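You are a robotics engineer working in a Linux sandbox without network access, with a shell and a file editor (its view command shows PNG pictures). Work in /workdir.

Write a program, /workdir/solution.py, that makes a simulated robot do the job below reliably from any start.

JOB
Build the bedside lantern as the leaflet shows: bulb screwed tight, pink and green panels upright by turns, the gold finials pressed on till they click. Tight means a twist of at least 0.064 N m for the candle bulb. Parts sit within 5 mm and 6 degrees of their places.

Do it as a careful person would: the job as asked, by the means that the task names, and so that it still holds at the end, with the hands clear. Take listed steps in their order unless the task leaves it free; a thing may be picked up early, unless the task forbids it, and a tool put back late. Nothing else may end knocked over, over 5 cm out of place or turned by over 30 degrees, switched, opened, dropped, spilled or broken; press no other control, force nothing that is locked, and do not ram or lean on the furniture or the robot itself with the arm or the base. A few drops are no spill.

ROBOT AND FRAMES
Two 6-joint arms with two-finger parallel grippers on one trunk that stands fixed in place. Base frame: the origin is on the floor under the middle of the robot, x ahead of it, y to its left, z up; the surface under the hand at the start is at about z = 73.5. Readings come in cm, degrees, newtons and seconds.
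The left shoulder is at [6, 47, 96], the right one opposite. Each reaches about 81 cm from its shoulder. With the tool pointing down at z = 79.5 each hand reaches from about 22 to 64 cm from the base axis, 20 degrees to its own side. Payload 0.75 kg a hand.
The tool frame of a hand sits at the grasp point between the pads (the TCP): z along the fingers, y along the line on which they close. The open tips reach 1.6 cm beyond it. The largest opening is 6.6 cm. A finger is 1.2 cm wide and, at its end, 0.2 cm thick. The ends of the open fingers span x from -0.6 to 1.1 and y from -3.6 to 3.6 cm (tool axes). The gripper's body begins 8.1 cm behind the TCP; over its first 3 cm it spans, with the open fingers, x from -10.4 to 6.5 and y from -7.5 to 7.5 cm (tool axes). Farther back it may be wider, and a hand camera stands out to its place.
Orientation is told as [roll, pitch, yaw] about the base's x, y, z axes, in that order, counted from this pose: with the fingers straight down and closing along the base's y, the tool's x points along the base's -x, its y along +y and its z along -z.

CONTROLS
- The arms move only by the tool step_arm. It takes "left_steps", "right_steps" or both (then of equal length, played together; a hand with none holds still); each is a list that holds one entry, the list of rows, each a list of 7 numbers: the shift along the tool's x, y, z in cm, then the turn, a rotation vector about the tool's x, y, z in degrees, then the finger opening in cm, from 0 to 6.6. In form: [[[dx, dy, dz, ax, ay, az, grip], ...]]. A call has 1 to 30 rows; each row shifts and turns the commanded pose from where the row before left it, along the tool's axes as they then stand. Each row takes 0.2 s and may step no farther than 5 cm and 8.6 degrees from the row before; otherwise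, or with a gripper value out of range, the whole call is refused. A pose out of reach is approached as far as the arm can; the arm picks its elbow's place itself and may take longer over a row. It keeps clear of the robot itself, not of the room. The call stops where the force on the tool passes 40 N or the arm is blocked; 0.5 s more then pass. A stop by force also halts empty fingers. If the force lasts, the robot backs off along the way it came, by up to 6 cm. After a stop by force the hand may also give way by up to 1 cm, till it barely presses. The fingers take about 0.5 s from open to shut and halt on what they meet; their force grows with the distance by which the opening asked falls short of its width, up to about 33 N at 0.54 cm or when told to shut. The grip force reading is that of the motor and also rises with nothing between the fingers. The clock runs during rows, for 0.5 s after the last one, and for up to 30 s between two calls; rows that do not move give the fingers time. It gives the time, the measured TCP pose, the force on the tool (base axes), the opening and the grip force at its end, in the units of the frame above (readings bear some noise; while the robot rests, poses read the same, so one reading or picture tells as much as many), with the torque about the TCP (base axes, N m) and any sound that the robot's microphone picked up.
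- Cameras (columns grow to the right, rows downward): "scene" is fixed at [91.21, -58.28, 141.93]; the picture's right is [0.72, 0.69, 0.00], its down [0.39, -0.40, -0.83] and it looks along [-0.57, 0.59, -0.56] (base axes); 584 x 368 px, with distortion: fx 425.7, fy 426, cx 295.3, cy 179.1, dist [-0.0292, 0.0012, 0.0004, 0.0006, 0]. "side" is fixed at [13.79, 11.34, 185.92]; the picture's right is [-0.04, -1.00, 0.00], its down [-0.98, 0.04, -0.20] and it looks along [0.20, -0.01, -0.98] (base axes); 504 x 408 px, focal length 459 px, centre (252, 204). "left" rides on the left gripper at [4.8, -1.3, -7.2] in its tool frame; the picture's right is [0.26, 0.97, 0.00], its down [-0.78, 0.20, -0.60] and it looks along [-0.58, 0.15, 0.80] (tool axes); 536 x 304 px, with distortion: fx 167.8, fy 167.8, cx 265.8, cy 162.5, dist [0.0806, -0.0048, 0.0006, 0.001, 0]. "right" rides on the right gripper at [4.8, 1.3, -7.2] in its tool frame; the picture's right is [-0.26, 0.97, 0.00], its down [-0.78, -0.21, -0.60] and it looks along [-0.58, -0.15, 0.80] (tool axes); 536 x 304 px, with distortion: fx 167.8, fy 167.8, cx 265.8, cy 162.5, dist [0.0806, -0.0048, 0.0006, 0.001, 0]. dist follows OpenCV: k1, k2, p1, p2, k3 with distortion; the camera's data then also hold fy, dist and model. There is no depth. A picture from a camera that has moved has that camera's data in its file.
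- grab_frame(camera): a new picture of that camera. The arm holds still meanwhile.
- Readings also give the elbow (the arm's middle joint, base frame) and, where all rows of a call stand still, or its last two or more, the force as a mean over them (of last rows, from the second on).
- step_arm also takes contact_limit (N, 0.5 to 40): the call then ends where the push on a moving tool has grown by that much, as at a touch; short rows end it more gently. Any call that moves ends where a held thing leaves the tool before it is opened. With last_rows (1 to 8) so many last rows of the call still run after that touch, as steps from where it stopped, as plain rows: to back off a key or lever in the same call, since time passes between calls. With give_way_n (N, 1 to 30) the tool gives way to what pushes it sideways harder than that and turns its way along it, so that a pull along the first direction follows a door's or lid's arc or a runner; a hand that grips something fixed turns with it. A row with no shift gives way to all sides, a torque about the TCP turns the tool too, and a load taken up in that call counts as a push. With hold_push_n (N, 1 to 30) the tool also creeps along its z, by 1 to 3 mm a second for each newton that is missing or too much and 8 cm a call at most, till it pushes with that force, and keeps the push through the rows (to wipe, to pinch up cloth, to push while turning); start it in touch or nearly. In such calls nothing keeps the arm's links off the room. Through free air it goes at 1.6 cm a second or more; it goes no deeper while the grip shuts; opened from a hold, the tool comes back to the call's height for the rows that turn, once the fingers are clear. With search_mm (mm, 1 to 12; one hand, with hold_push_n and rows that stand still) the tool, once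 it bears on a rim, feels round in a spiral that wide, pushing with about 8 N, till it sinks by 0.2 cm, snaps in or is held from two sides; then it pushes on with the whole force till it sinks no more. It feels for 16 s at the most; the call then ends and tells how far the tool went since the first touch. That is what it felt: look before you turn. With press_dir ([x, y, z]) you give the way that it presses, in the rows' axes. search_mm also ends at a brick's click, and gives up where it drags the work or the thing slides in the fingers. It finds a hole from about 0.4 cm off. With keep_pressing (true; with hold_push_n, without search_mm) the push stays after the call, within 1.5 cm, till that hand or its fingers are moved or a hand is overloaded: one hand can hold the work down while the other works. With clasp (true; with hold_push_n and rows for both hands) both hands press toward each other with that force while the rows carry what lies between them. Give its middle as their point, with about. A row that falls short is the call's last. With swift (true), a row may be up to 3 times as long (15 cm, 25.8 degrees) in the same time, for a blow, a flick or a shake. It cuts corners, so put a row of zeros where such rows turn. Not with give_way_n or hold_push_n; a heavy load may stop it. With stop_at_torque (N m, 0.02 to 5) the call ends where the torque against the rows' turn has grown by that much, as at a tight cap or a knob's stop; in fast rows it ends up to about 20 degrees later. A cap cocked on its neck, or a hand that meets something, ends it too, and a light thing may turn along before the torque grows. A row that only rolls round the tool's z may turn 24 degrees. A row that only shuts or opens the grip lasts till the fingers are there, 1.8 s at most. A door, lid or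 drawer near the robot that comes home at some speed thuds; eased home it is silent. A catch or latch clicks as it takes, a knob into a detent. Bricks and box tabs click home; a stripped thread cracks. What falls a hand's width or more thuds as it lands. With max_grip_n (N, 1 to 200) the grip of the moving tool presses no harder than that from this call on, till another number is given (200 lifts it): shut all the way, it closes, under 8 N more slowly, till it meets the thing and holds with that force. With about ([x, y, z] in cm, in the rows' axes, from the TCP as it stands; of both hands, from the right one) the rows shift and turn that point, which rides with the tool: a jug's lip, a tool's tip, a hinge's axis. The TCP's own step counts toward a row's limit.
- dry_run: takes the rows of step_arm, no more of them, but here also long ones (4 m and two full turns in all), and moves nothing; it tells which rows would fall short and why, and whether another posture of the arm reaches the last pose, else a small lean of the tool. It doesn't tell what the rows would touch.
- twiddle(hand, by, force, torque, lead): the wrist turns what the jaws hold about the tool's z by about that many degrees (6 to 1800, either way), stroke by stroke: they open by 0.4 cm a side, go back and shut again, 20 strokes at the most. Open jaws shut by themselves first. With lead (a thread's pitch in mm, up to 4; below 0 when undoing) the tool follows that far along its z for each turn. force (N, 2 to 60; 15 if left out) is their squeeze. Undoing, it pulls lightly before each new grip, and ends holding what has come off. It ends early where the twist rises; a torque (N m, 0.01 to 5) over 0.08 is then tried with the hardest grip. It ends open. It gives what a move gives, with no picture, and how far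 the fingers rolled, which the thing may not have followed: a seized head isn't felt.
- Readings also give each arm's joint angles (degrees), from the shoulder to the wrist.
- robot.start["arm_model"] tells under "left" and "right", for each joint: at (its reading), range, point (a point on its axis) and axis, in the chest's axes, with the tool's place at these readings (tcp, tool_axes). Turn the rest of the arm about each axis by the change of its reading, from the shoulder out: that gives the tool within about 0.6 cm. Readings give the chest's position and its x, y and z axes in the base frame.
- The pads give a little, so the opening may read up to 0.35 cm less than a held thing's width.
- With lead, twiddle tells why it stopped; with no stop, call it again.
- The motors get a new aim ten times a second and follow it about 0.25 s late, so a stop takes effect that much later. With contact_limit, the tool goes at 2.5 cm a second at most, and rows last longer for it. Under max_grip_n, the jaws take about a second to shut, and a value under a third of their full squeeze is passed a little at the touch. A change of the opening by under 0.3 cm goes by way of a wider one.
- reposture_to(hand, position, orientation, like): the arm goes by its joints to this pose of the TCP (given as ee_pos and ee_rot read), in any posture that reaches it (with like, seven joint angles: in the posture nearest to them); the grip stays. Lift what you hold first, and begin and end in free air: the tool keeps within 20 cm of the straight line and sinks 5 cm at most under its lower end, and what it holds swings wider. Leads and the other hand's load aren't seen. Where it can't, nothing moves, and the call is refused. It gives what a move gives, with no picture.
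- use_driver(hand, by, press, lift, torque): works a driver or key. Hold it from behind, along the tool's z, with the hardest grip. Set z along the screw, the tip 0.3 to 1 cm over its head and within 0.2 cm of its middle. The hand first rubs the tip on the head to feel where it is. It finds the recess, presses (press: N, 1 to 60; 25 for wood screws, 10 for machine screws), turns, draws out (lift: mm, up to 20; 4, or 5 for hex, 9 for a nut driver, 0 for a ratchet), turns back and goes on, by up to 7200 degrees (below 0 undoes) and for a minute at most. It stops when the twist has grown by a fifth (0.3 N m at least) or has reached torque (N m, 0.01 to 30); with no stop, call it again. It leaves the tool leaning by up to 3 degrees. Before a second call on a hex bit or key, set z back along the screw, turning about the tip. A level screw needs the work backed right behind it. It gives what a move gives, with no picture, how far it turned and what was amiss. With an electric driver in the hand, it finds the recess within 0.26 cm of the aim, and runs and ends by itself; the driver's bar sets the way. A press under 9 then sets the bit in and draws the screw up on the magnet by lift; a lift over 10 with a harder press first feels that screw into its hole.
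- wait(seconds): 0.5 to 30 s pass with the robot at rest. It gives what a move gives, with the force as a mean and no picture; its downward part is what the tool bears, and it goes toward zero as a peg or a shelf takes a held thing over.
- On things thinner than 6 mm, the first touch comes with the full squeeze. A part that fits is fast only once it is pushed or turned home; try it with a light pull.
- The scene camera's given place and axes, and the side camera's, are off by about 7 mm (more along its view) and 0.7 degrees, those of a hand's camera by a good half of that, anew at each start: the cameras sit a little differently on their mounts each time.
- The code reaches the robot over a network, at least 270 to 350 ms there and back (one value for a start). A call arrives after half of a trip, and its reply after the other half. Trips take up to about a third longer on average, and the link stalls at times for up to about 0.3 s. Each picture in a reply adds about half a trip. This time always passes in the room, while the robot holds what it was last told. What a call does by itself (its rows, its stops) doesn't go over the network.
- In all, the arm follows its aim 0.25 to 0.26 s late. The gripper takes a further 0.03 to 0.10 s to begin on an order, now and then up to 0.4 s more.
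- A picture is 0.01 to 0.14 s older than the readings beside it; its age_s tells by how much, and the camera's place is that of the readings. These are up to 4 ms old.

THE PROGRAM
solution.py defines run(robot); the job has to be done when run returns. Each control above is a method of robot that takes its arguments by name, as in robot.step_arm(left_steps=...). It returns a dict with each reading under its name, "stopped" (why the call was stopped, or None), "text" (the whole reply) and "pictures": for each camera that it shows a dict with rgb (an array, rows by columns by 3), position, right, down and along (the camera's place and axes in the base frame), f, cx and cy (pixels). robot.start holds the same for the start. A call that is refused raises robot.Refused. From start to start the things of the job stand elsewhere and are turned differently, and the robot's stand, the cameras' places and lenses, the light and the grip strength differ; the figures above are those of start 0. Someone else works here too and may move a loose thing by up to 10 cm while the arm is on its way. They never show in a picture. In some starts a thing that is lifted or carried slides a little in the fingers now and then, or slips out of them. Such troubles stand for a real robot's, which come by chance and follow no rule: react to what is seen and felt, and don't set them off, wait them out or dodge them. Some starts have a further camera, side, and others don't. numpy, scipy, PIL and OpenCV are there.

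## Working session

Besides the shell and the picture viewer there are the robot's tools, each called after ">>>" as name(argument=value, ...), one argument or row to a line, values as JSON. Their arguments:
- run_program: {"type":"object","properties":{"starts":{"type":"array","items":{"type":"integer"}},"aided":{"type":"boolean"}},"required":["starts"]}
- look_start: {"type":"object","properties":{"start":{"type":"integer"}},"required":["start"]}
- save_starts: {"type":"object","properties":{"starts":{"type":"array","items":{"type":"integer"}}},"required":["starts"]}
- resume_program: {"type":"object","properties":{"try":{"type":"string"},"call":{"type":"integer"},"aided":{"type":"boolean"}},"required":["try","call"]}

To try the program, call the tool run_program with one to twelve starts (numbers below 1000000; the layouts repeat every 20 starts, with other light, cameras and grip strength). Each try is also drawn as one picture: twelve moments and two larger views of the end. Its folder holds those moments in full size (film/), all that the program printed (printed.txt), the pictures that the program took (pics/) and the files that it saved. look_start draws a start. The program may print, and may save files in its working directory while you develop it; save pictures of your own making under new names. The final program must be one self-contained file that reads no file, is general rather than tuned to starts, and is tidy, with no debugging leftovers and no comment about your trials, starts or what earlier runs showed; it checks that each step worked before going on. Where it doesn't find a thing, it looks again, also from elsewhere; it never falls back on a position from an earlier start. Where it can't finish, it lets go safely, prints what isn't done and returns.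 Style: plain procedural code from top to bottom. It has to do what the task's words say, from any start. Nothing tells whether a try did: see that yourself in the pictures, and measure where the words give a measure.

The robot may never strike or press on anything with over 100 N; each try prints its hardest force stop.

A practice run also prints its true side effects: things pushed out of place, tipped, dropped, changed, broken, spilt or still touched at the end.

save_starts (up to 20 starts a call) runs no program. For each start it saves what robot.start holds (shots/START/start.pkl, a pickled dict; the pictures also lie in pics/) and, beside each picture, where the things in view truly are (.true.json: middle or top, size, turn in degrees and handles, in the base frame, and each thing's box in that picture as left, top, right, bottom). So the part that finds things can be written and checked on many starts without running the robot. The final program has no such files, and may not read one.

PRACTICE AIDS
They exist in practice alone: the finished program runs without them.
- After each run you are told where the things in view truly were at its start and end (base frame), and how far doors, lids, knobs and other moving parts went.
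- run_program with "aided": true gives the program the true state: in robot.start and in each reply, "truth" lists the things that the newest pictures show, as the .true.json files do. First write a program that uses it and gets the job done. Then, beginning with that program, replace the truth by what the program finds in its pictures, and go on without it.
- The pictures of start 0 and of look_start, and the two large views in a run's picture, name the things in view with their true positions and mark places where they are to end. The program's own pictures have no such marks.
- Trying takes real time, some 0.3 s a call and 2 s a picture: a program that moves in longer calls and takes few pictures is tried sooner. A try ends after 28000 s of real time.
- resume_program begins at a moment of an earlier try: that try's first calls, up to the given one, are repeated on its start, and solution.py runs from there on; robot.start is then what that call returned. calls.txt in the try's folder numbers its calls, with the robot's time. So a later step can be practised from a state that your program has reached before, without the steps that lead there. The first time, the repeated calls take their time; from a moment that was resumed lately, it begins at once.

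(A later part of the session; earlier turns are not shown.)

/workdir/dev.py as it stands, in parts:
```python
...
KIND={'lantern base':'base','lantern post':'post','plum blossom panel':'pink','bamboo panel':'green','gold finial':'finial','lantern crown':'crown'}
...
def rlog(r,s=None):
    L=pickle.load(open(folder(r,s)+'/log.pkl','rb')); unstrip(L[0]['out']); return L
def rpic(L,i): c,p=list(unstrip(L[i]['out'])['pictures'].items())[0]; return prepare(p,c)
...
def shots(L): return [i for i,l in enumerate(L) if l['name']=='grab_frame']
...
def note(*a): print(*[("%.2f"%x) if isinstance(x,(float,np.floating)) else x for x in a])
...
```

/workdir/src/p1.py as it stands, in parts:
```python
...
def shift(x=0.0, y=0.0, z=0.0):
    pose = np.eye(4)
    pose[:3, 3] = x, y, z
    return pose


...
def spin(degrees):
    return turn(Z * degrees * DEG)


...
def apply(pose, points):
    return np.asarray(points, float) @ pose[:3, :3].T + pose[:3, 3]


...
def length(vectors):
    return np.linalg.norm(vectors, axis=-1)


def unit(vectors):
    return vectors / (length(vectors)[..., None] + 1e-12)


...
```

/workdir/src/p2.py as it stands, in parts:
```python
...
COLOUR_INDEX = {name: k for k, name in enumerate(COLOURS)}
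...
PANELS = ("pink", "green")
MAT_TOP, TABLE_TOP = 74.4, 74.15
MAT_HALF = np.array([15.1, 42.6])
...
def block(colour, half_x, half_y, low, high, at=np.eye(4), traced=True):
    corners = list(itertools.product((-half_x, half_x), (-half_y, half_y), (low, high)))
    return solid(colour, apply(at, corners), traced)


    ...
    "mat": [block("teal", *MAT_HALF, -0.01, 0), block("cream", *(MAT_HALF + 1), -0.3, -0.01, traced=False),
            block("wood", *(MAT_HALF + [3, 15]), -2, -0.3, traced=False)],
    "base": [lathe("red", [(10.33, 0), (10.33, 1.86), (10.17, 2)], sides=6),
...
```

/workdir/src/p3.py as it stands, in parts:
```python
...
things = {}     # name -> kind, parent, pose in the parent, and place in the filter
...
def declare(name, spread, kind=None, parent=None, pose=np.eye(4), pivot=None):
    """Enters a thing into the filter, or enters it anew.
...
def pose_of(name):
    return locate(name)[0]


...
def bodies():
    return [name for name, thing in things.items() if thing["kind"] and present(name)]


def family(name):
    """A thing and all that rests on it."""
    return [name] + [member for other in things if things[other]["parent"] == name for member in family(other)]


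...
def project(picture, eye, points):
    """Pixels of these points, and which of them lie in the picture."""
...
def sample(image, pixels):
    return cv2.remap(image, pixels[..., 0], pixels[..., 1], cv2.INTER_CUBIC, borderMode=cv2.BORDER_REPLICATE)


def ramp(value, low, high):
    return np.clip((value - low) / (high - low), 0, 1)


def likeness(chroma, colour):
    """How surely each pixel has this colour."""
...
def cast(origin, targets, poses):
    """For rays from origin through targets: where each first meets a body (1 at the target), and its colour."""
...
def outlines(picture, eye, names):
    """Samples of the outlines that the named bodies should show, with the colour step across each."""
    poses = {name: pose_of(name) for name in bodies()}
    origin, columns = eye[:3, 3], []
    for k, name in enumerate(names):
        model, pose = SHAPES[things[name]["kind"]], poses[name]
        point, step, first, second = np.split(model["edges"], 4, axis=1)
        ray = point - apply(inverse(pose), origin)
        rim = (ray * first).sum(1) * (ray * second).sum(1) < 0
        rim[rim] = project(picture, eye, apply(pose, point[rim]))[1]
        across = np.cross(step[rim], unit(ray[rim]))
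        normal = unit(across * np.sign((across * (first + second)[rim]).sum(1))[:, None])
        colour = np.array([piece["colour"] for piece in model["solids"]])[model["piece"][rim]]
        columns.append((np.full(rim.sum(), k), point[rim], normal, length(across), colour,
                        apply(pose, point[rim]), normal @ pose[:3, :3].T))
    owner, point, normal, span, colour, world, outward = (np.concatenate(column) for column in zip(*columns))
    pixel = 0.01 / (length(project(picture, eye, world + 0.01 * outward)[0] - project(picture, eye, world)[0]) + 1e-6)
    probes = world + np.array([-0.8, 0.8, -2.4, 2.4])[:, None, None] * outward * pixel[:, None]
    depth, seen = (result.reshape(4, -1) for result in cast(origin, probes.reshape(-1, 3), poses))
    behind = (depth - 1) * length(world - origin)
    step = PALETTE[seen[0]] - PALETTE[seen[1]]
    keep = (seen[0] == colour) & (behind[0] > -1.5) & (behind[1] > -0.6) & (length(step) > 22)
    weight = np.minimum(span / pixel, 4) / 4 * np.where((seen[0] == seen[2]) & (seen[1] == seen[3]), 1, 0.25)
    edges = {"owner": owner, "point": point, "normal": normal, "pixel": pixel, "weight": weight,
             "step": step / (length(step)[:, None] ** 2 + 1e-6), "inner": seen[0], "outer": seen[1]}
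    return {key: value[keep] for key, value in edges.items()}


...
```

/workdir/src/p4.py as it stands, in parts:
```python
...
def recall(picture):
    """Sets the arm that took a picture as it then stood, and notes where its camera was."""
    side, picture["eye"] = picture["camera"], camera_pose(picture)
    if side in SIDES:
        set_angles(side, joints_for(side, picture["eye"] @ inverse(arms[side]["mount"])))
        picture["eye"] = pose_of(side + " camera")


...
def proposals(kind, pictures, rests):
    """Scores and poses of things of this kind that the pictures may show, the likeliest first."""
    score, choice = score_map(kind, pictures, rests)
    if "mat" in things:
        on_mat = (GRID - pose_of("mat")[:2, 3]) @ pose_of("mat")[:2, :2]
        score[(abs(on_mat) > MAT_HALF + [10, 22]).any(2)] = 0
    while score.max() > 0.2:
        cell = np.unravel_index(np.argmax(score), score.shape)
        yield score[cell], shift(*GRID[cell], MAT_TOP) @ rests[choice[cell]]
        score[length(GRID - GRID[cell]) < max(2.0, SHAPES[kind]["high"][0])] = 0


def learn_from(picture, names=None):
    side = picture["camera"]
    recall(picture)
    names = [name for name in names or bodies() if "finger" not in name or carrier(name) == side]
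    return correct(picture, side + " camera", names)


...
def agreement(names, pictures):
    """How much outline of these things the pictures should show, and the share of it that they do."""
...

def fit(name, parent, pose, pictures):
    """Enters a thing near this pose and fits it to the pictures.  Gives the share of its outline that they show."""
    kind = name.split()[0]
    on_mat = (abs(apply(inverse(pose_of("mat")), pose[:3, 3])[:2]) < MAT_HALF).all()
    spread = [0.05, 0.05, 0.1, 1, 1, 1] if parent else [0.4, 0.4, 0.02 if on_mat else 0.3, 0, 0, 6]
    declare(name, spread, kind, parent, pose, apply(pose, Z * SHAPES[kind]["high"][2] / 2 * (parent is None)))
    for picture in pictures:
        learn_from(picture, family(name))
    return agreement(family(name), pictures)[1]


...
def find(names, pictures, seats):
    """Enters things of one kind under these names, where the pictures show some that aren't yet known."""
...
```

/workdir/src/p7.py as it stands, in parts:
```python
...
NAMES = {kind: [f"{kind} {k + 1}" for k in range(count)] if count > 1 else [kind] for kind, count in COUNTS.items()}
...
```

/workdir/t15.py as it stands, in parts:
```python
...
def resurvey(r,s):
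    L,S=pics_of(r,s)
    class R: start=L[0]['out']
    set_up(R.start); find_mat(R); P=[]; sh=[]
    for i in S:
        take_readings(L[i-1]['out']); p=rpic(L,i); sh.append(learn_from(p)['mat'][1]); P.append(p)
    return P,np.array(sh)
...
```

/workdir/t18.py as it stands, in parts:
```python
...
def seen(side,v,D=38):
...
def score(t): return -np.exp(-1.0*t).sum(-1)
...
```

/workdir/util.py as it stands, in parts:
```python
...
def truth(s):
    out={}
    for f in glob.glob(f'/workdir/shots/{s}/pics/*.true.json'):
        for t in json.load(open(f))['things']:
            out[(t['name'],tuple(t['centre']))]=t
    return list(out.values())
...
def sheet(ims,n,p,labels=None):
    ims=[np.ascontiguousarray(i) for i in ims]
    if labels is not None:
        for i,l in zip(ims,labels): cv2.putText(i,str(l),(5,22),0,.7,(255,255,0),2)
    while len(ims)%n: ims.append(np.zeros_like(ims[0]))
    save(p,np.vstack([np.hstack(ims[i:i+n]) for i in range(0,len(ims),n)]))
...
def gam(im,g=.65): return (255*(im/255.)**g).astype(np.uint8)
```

View /workdir/runs/011_start8/film.png

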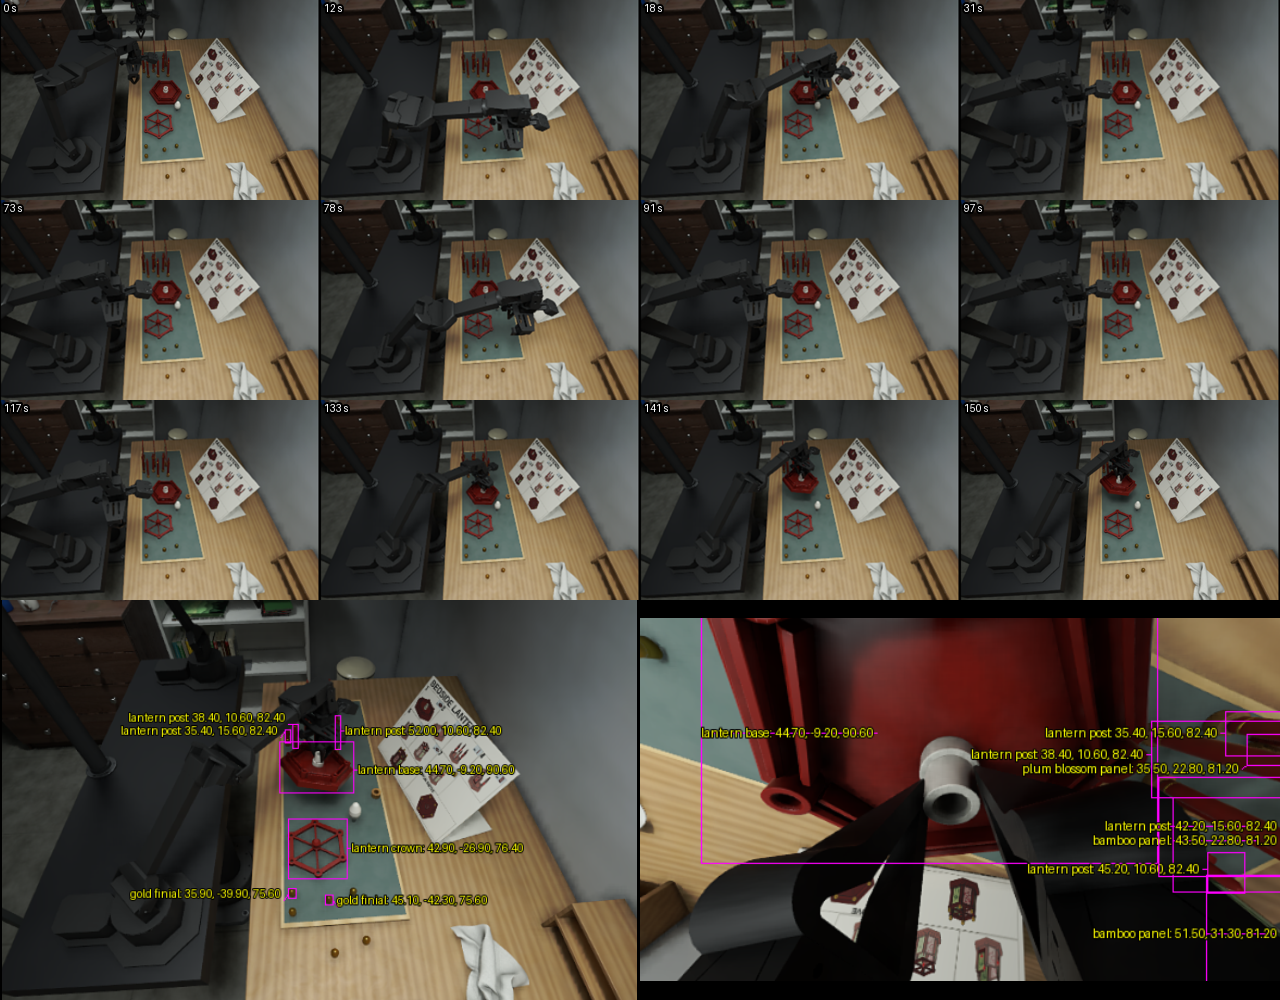

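```bash
cd /workdir && cat t15.py t16.py; grep " find \|missing" runs/011_start18/notes.txt | sed -n '1,110p' | awk '{printf "%s | ", $0} NR%3==0{print ""}' | sed 's/find //g' | cut -c1-190
```

```text
from dev import *
import dev
def pics_of(r,s):
    L=rlog(r,s); S=shots(L)
    if r==5:
        cams=[list(L[i]['snaps'])[0] for i in S]
        S=[i for i,c in zip(S,cams) if c=='right'][:5]+[i for i,c in zip(S,cams) if c=='left'][:5]
    return L,S[:10]
def resurvey(r,s):
    L,S=pics_of(r,s)
    class R: start=L[0]['out']
    set_up(R.start); find_mat(R); P=[]; sh=[]
    for i in S:
        take_readings(L[i-1]['out']); p=rpic(L,i); sh.append(learn_from(p)['mat'][1]); P.append(p)
    return P,np.array(sh)
def compare(s):
    e=[]
    for t in truth(s):
        k=KIND[t['name']]; d=[pose_of(n)[:2,3]-t['centre'][:2] for n in NAMES[k] if n in things]
        e.append(min(d,key=length) if d else [9,9])
    e=np.array(e); m=np.median(e,0); return m,length(e-m).max()
if __name__=='__main__':
  for a in sys.argv[1:]:
    if a=='v': continue
    r,s=map(int,a.split(':')); P,sh=resurvey(r,s); t=time.time()
    if 'v' not in sys.argv: dev.note=lambda *a:None
    for rnd in range(2):
        for kind,names in NAMES.items():
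            m=[n for n in names if n not in things]
            if m:
                find(m,P,[])
                for n in m:
                    if n in things and kind in HOLDERS: declare(f"holder of {n}", [0.1, 0.1, 0, 0, 0, 1], HOLDERS[kind], None, pose_of(n))
        print(a,'mat',sh.min().round(2),'%.0fs'%(time.time()-t),'missing',[n for v in NAMES.values() for n in v if n not in things],compare(s))
    print('   ',' '.join('%s%s %.2f'%(n[:2],'L'*int(pose_of(n)[2,2]<.5),agreement([n],P)[1]) for v in NAMES.values() for n in v if n in things))
from t15 import *
r,s=map(int,sys.argv[1].split(':')); P,sh=resurvey(r,s); nt=dev.note
for kind,names in NAMES.items():
    dev.note=nt if kind in sys.argv[2:] else (lambda *a:None)
    find(names,P,[])
    for n in names:
        if n in things and kind in HOLDERS: declare(f"holder of {n}", [0.1, 0.1, 0, 0, 0, 1], HOLDERS[kind], None, pose_of(n))
print([(KIND[t['name']],t['centre'][:2]) for t in truth(s) if KIND[t['name']] in sys.argv[2:]])
ims=[]
for p in P: recall(p); ims.append(overlay(p,p['camera']+' camera',1))
sheet([up(i[:200,60:476],1.3) for i in ims[1:]],3,'v/a.png')
[24 40s] base 0.92 [39.34 -0.03 74.4 ] 1.00 | [24 40s] crown 0.97 [ 36.12 -22.39  74.4 ] 1.00 | [24 40s] post 1 0.73 [42.22 19.94 74.4 ] 1.00 | 
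[24 40s] post 1 0.78 [35.5  20.07 74.4 ] 1.00 | [24 40s] post 1 0.80 [31.73 15.04 74.4 ] 1.00 | [24 40s] post 1 0.74 [38.43 14.89 74.4 ] 1.00 | 
[24 40s] post 1 0.72 [45.24 14.99 74.4 ] 1.00 | [24 40s] post 1 0.39 [29.08 29.69 74.4 ] 1.00 | [24 40s] post 1 0.34 [28.91 27.29 74.4 ] 1.00 | 
[24 40s] post 1 0.29 [36.54 37.41 74.4 ] 1.00 | [24 40s] post 1 0.29 [28.96 33.35 74.4 ] 1.00 | [24 40s] post 1 0.30 [28.51 24.57 74.4 ] 1.00 | 
[24 40s] post 1 0.25 [28.98 36.06 74.4 ] 1.00 | [24 40s] post 1 0.35 [36.56 35.98 74.4 ] 1.00 | [24 40s] post 1 0.18 [29.11 39.11 74.4 ] 1.00 | 
[24 40s] post 1 0.25 [44.37 29.49 74.4 ] 1.00 | [24 40s] post 1 0.51 [28.75 19.44 74.4 ] 1.00 | [24 40s] post 1 0.39 [36.41 33.07 74.4 ] 1.00 | 
[24 40s] post 1 0.34 [28.32 34.57 75.13] 0.00 | [24 40s] post 1 0.34 [28.52 22.91 75.13] 0.00 | [24 40s] post 1 0.33 [29.22 36.99 75.13] 0.00 | 
[24 40s] post 1 0.31 [28.46 25.03 75.13] 0.00 | [24 40s] post 1 0.00 [ 22.84 -63.67  75.13] 0.00 | [24 40s] post 1 0.30 [28.48 16.9  75.13] 0.00 | 
[24 40s] post 1 0.04 [46.63  3.24 76.38] 1.00 | [24 40s] post 1 0.11 [40.16  7.95 76.34] 1.00 | [24 40s] post 1 0.13 [32.86  4.71 76.39] 1.00 | 
[24 40s] post 1 0.07 [32.04 -3.26 76.37] 1.00 | [24 40s] post 1 0.13 [38.48 -7.96 76.39] 1.00 | [24 40s] post 1 0.05 [45.79 -4.71 76.39] 1.00 | 
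[24 40s] green 1 0.85 [44.78 35.68 74.4 ] 1.00 | [24 40s] green 1 0.88 [36.79 27.22 74.4 ] 1.00 | [24 40s] green 1 0.24 [45.73 39.15 74.4 ] 1.00 | 
[24 40s] green 1 0.16 [43.22 32.26 74.4 ] 1.00 | [24 40s] green 1 0.42 [36.8  30.11 74.4 ] 1.00 | [24 40s] green 1 0.73 [44.8  27.19 74.4 ] 1.00 | 
[24 40s] pink 1 0.89 [36.81 35.7  74.4 ] 1.00 | [24 40s] pink 1 0.06 [ 47.17 -63.6   74.36] 1.00 | [24 40s] pink 1 0.07 [ 33.49 -63.14  74.16] 1.00 | 
[24 40s] pink 1 0.03 [ 30.34 -62.38  74.5 ] 1.00 | [24 40s] pink 1 0.01 [ 42.34 -63.61  74.34] 1.00 | [24 40s] pink 1 0.04 [ 36.79 -62.4   74.51] 1.00 | 
[24 40s] pink 1 0.01 [ 40.09 -61.62  74.43] 1.00 | [24 40s] pink 1 0.02 [ 44.78 -61.7   74.68] 1.00 | [24 40s] pink 1 0.28 [29.04 27.49 74.4 ] 1.00 | 
[24 40s] pink 1 0.01 [ 32.35 -59.56  74.38] 1.00 | [24 40s] pink 1 0.18 [43.32  5.58 76.4 ] 1.00 | [24 40s] pink 1 0.20 [36.5   6.26 76.43] 1.00 | 
[24 40s] pink 1 0.19 [32.4   0.68 76.39] 1.00 | [24 40s] pink 1 0.27 [35.17 -5.65 76.4 ] 1.00 | [24 40s] pink 1 0.19 [42.13 -6.37 76.39] 1.00 | 
[24 40s] pink 1 0.20 [46.17 -0.76 76.41] 1.00 | [24 40s] bulb 0.26 [57.26 -6.17 74.4 ] 1.00 | [24 40s] bulb 0.10 [ 25.57 -60.86  74.42] 1.00 | 
[24 40s] bulb 0.00 [ 25.6 -64.4  74.4] 1.00 | [24 40s] bulb 0.00 [ 25.6 -58.8  74.4] 1.00 | [24 40s] bulb 0.00 [ 66.  -46.8  74.4] 1.00 | 
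[24 40s] bulb 0.08 [ 60.88 -19.28  74.46] 1.00 | [24 40s] bulb 0.10 [64.06  8.62 75.13] 0.26 | [24 40s] bulb 0.14 [64.06  6.44 75.14] 0.26 | 
[24 40s] bulb 0.00 [ 33.26 -61.2   75.08] 0.26 | [24 40s] bulb 0.03 [ 60.43 -11.33  75.11] 0.26 | [24 40s] bulb 0.06 [ 39.58 -60.8   75.09] 0.26 | 
[24 40s] bulb 0.00 [ 24.8  -60.34  75.08] 0.26 | [24 40s] bulb 0.26 [39.31 -0.05 78.57] 1.00 | [24 40s] ring 0.53 [56.01 -4.98 74.4 ] 1.00 | 
[24 40s] ring 0.22 [58.04 -4.61 74.39] 1.00 | [24 40s] ring 0.29 [ 24.22 -41.44  74.45] 1.00 | [24 40s] ring 0.17 [ 21.71 -41.56  74.45] 1.00 | 
[24 40s] ring 0.05 [56.75 -2.87 74.4 ] 1.00 | [24 40s] ring 0.26 [ 35.46 -34.98  74.4 ] 1.00 | [24 40s] finial 1 0.95 [ 34.56 -35.38  74.4 ] 1.00 | 
[24 40s] finial 1 0.93 [ 40.1  -35.43  74.4 ] 1.00 | [24 40s] finial 1 0.92 [ 45.95 -41.05  74.4 ] 1.00 | [24 40s] finial 1 0.92 [ 29.07 -35.33  74.4 ] 1.00 | 
[24 40s] finial 1 0.73 [ 23.12 -42.02  73.97] 1.00 | [24 40s] finial 1 0.85 [ 42.75 -50.98  73.97] 1.00 | [24 40s] finial 1 0.70 [ 39.86 -36.31  75.25] 0.00 | 
[24 40s] finial 1 0.76 [ 34.3  -36.3   75.25] 0.00 | [24 40s] finial 1 0.69 [ 46.67 -41.51  75.25] 0.00 | [24 40s] finial 1 0.83 [ 29.26 -34.45  75.25] 0.00 | 
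[24 40s] finial 1 0.60 [ 42.75 -51.13  75.12] 0.00 | [24 40s] finial 1 0.44 [ 24.06 -41.    75.  ] 0.00 | [24 40s] finial 1 0.14 [ 42.87 -51.34  75.24] 0.00 | 
[24 40s] finial 1 0.41 [ 43.11 -51.1   75.18] 0.00 | [24 40s] finial 1 0.36 [ 46.   -41.13  75.25] 0.00 | [24 40s] finial 1 0.29 [ 29.12 -35.11  75.25] 0.00 | 
[24 40s] finial 1 0.27 [ 43.05 -18.4   75.45] 1.00 | [24 40s] finial 1 0.34 [ 36.14 -14.47  75.56] 1.00 | [24 40s] finial 1 0.28 [ 29.21 -18.39  75.41] 1.00 | 
[24 40s] finial 1 0.23 [ 29.16 -26.39  75.48] 1.00 | [24 40s] finial 1 0.26 [ 36.11 -30.43  75.5 ] 1.00 | [24 40s] finial 1 0.31 [ 43.04 -26.44  75.47] 1.00 | 
[24 40s] post 6 0.26 [28.42 29.74 74.4 ] 1.00 | [24 40s] post 6 0.30 [28.42 24.48 74.4 ] 1.00 | [24 40s] post 6 0.35 [29.08 27.22 74.4 ] 1.00 | 
[24 40s] post 6 0.29 [28.93 33.36 74.4 ] 1.00 | [24 40s] post 6 0.50 [28.71 19.45 74.4 ] 1.00 | [24 40s] post 6 0.35 [28.35 38.52 74.4 ] 1.00 | 
[24 40s] post 6 0.31 [28.2  33.51 75.13] 0.00 | [24 40s] post 6 0.36 [28.09 19.47 75.13] 0.00 | [24 40s] post 6 0.30 [28.55 23.9  75.13] 0.00 | 
[24 40s] post 6 0.32 [28.28 37.8  75.13] 0.00 | [24 40s] post 6 0.00 [ 22.84 -63.66  75.13] 0.00 | [24 40s] post 6 0.29 [29.31 41.98 75.13] 0.00 | 
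[24 40s] post 6 0.04 [46.58  3.24 76.37] 1.00 | [24 40s] post 6 0.16 [40.12  7.94 76.34] 1.00 | [24 40s] post 6 0.12 [32.81  4.69 76.39] 1.00 | 
[24 40s] post 6 0.08 [32.01 -3.28 76.38] 1.00 | [24 40s] post 6 0.14 [38.45 -7.99 76.39] 1.00 | 
```

```bash
cd /workdir && python t16.py 11:18 pink post 2>&1 | tail -1; python - <<'E'
from dev import *
L=rlog(11,18); S=shots(L)[:10]
sheet([gam(rpic(L,i)['rgb'],.8) for i in S[3:9]],3,'v/a.png')
E
```

```text
[('post', [45.5, 15.0]), ('pink', [45.0, 27.2]), ('post', [42.5, 20.0]), ('post', [38.7, 15.0]), ('pink', [29.0, 27.2]), ('post', [35.7, 20.0]), ('post', [31.9, 15.0]), ('pink', [37.0, 35.7]), ('post', [28.9, 20.0])]
```

View /workdir/v/a.png

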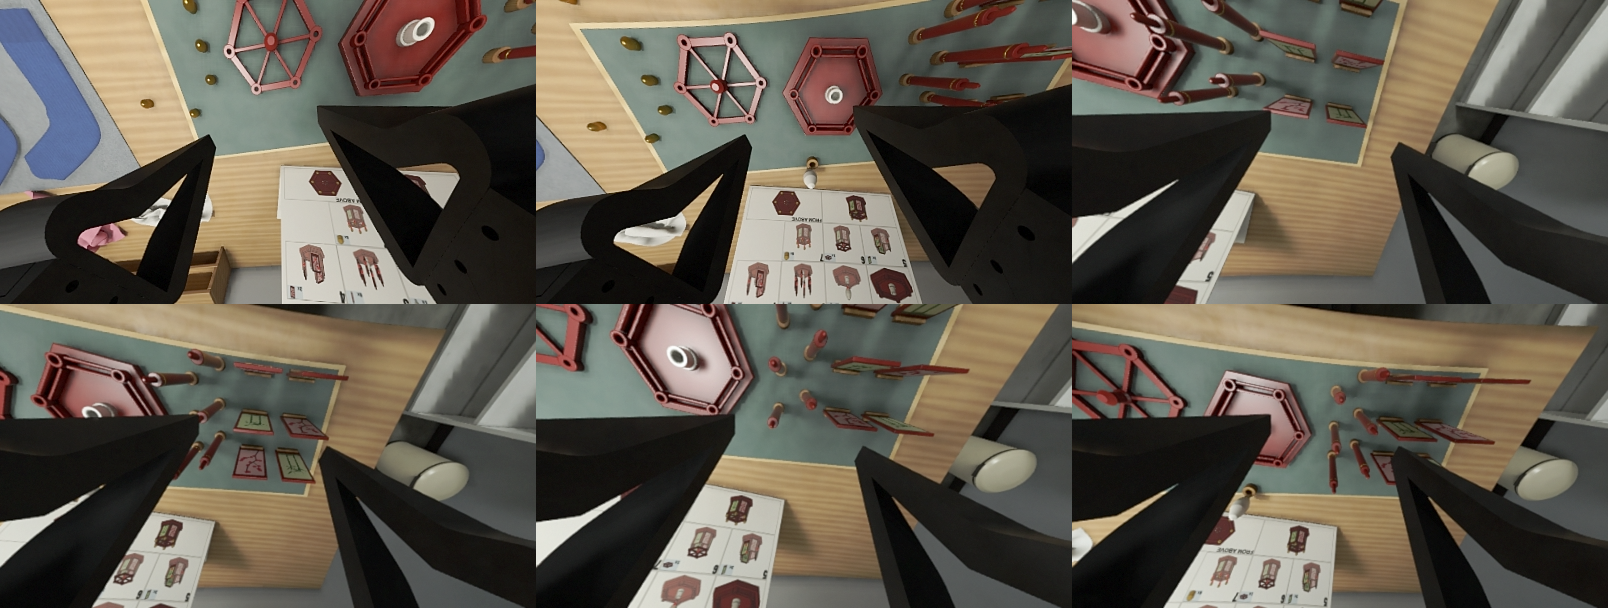

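```bash
cd /workdir && rm -rf src_v2 && cp -r src src_v2 && python - <<'E'
import re
def sub(f,a,b):
    s=open(f).read(); assert s.count(a)==1,(f,a,s.count(a)); open(f,'w').write(s.replace(a,b))
# outlines: a frame's rim seen across its own paper
sub('src/p3.py','''    keep = (seen[0] == colour) & (behind[0] > -1.5) & (behind[1] > -0.6) & (length(step) > 22)
''','''    paper = np.array([COLOUR_INDEX.get(things[name]["kind"], -1) for name in names])[owner]
    own = ((seen[0] == colour) & (behind[0] > -1.5)) | ((seen[0] == paper) & (behind[0] > -5))
    keep = own & (behind[1] > -0.6) & (length(step) > 22)
''')
sub('src/p2.py','''            block("wood", *(MAT_HALF + [3, 15]), -2, -0.3, traced=False)],''','''            block("wood", *(MAT_HALF + [3, 15]), -2, -0.3, traced=False)],''')
sub('src/p4.py','''        score[(abs(on_mat) > MAT_HALF + [10, 22]).any(2)] = 0
''','''        score *= ramp(((abs(on_mat) - MAT_HALF) / [12, 24]).max(2), 1, 0) ** 0.5
''')
sub('src/p4.py','''def fit(name, parent, pose, pictures):''','''def paper_of(name, pictures):
    """The colour that a panel's paper shows in these pictures."""
    points = apply(pose_of(name), [[x, 0, z] for x in np.linspace(-2, 2, 5) for z in np.linspace(2, 12, 11)])
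    votes = dict.fromkeys(PANELS, 0)
    for picture in pictures:
        recall(picture)
        origin = picture["eye"][:3, 3]
        pixels, inside = project(picture, picture["eye"], points[None])
        hidden = cast(origin, points, {other: pose_of(other) for other in bodies() if other != name})[0] < 1
        facing = ramp(abs(unit(points - origin) @ pose_of(name)[:3, 1]), 0.06, 0.3)
        for colour in PANELS:
            votes[colour] += (likeness(sample(picture["chroma"], pixels), colour) * inside * ~hidden * facing).sum()
    note("paper", name, votes["pink"], votes["green"])
    return max(votes, key=votes.get) if max(votes.values()) > 2 + 1.5 * min(votes.values()) else None


def fit(name, parent, pose, pictures):''')
sub('src/p4.py','''    return agreement(family(name), pictures)[1]
''','''    return agreement(family(name), pictures)[1] * (kind not in PANELS or paper_of(name, pictures) == kind)
''')
E
cat > t22.py <<'E'
from t15 import *
for a in sys.argv[1:]:
    r,s=map(int,a.split(':')); P,sh=resurvey(r,s); out=[]
    dev.note=lambda *a:None
    for kind in ('base','crown','post'): find(NAMES[kind],P,[])
    T=[t for t in truth(s) if KIND[t['name']] in PANELS]
    m=np.median([min([pose_of(n)[:2,3]-t['centre'][:2] for n in NAMES['post'] if n in things],key=length) for t in truth(s) if KIND[t['name']]=='post'],0)
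    for k,t in enumerate(T):
        kind=KIND[t['name']]; n=f'{kind} {k+10}'; declare(n,[.2,.2,0,0,0,2],kind,None,shift(*t['centre'][:2]+m,MAT_TOP)@spin(t['yaw']))
    for p in P: learn_from(p)
    dev.note=lambda *a: out.append('%s %.0f/%.0f'%(a[1][:2],a[2],a[3]))
    for n in list(things):
        if n.split()[0] in PANELS: paper_of(n,P); out[-1]+=' %.2f'%agreement([n],P)[1]
    print(a,' | '.join(out))
E
python t22.py 11:0 11:3 11:7 11:8 11:9 11:13 11:16 11:18
```

```text
11:0 pi 116/0 0.82 | gr 3/62 0.82 | pi 24/0 0.73 | gr 5/136 0.84 | pi 73/0 0.90 | gr 0/22 0.64
11:3 pi 150/0 0.81 | gr 6/57 0.82 | pi 20/0 0.67 | gr 3/140 0.80 | pi 63/0 0.88 | gr 0/43 0.67
11:7 pi 163/0 0.70 | gr 7/68 0.85 | pi 7/0 0.66 | gr 7/154 0.70 | pi 73/0 0.81 | gr 0/8 0.61
11:8 pi 203/0 0.78 | gr 9/79 0.77 | pi 0/0 0.69 | gr 5/161 0.76 | pi 80/0 0.86 | gr 0/6 0.72
11:9 pi 136/0 0.83 | gr 9/64 0.80 | pi 12/0 0.69 | gr 4/140 0.81 | pi 67/0 0.78 | gr 0/13 0.62
11:13 pi 126/0 0.82 | gr 4/64 0.77 | pi 20/0 0.63 | gr 6/140 0.78 | pi 71/0 0.83 | gr 0/42 0.60
11:16 pi 97/0 0.78 | gr 8/56 0.81 | pi 27/0 0.71 | gr 7/132 0.78 | pi 75/0 0.84 | gr 0/33 0.69
11:18 pi 170/0 0.80 | gr 6/67 0.82 | pi 8/0 0.73 | gr 6/117 0.84 | pi 64/0 0.86 | gr 0/11 0.66
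```

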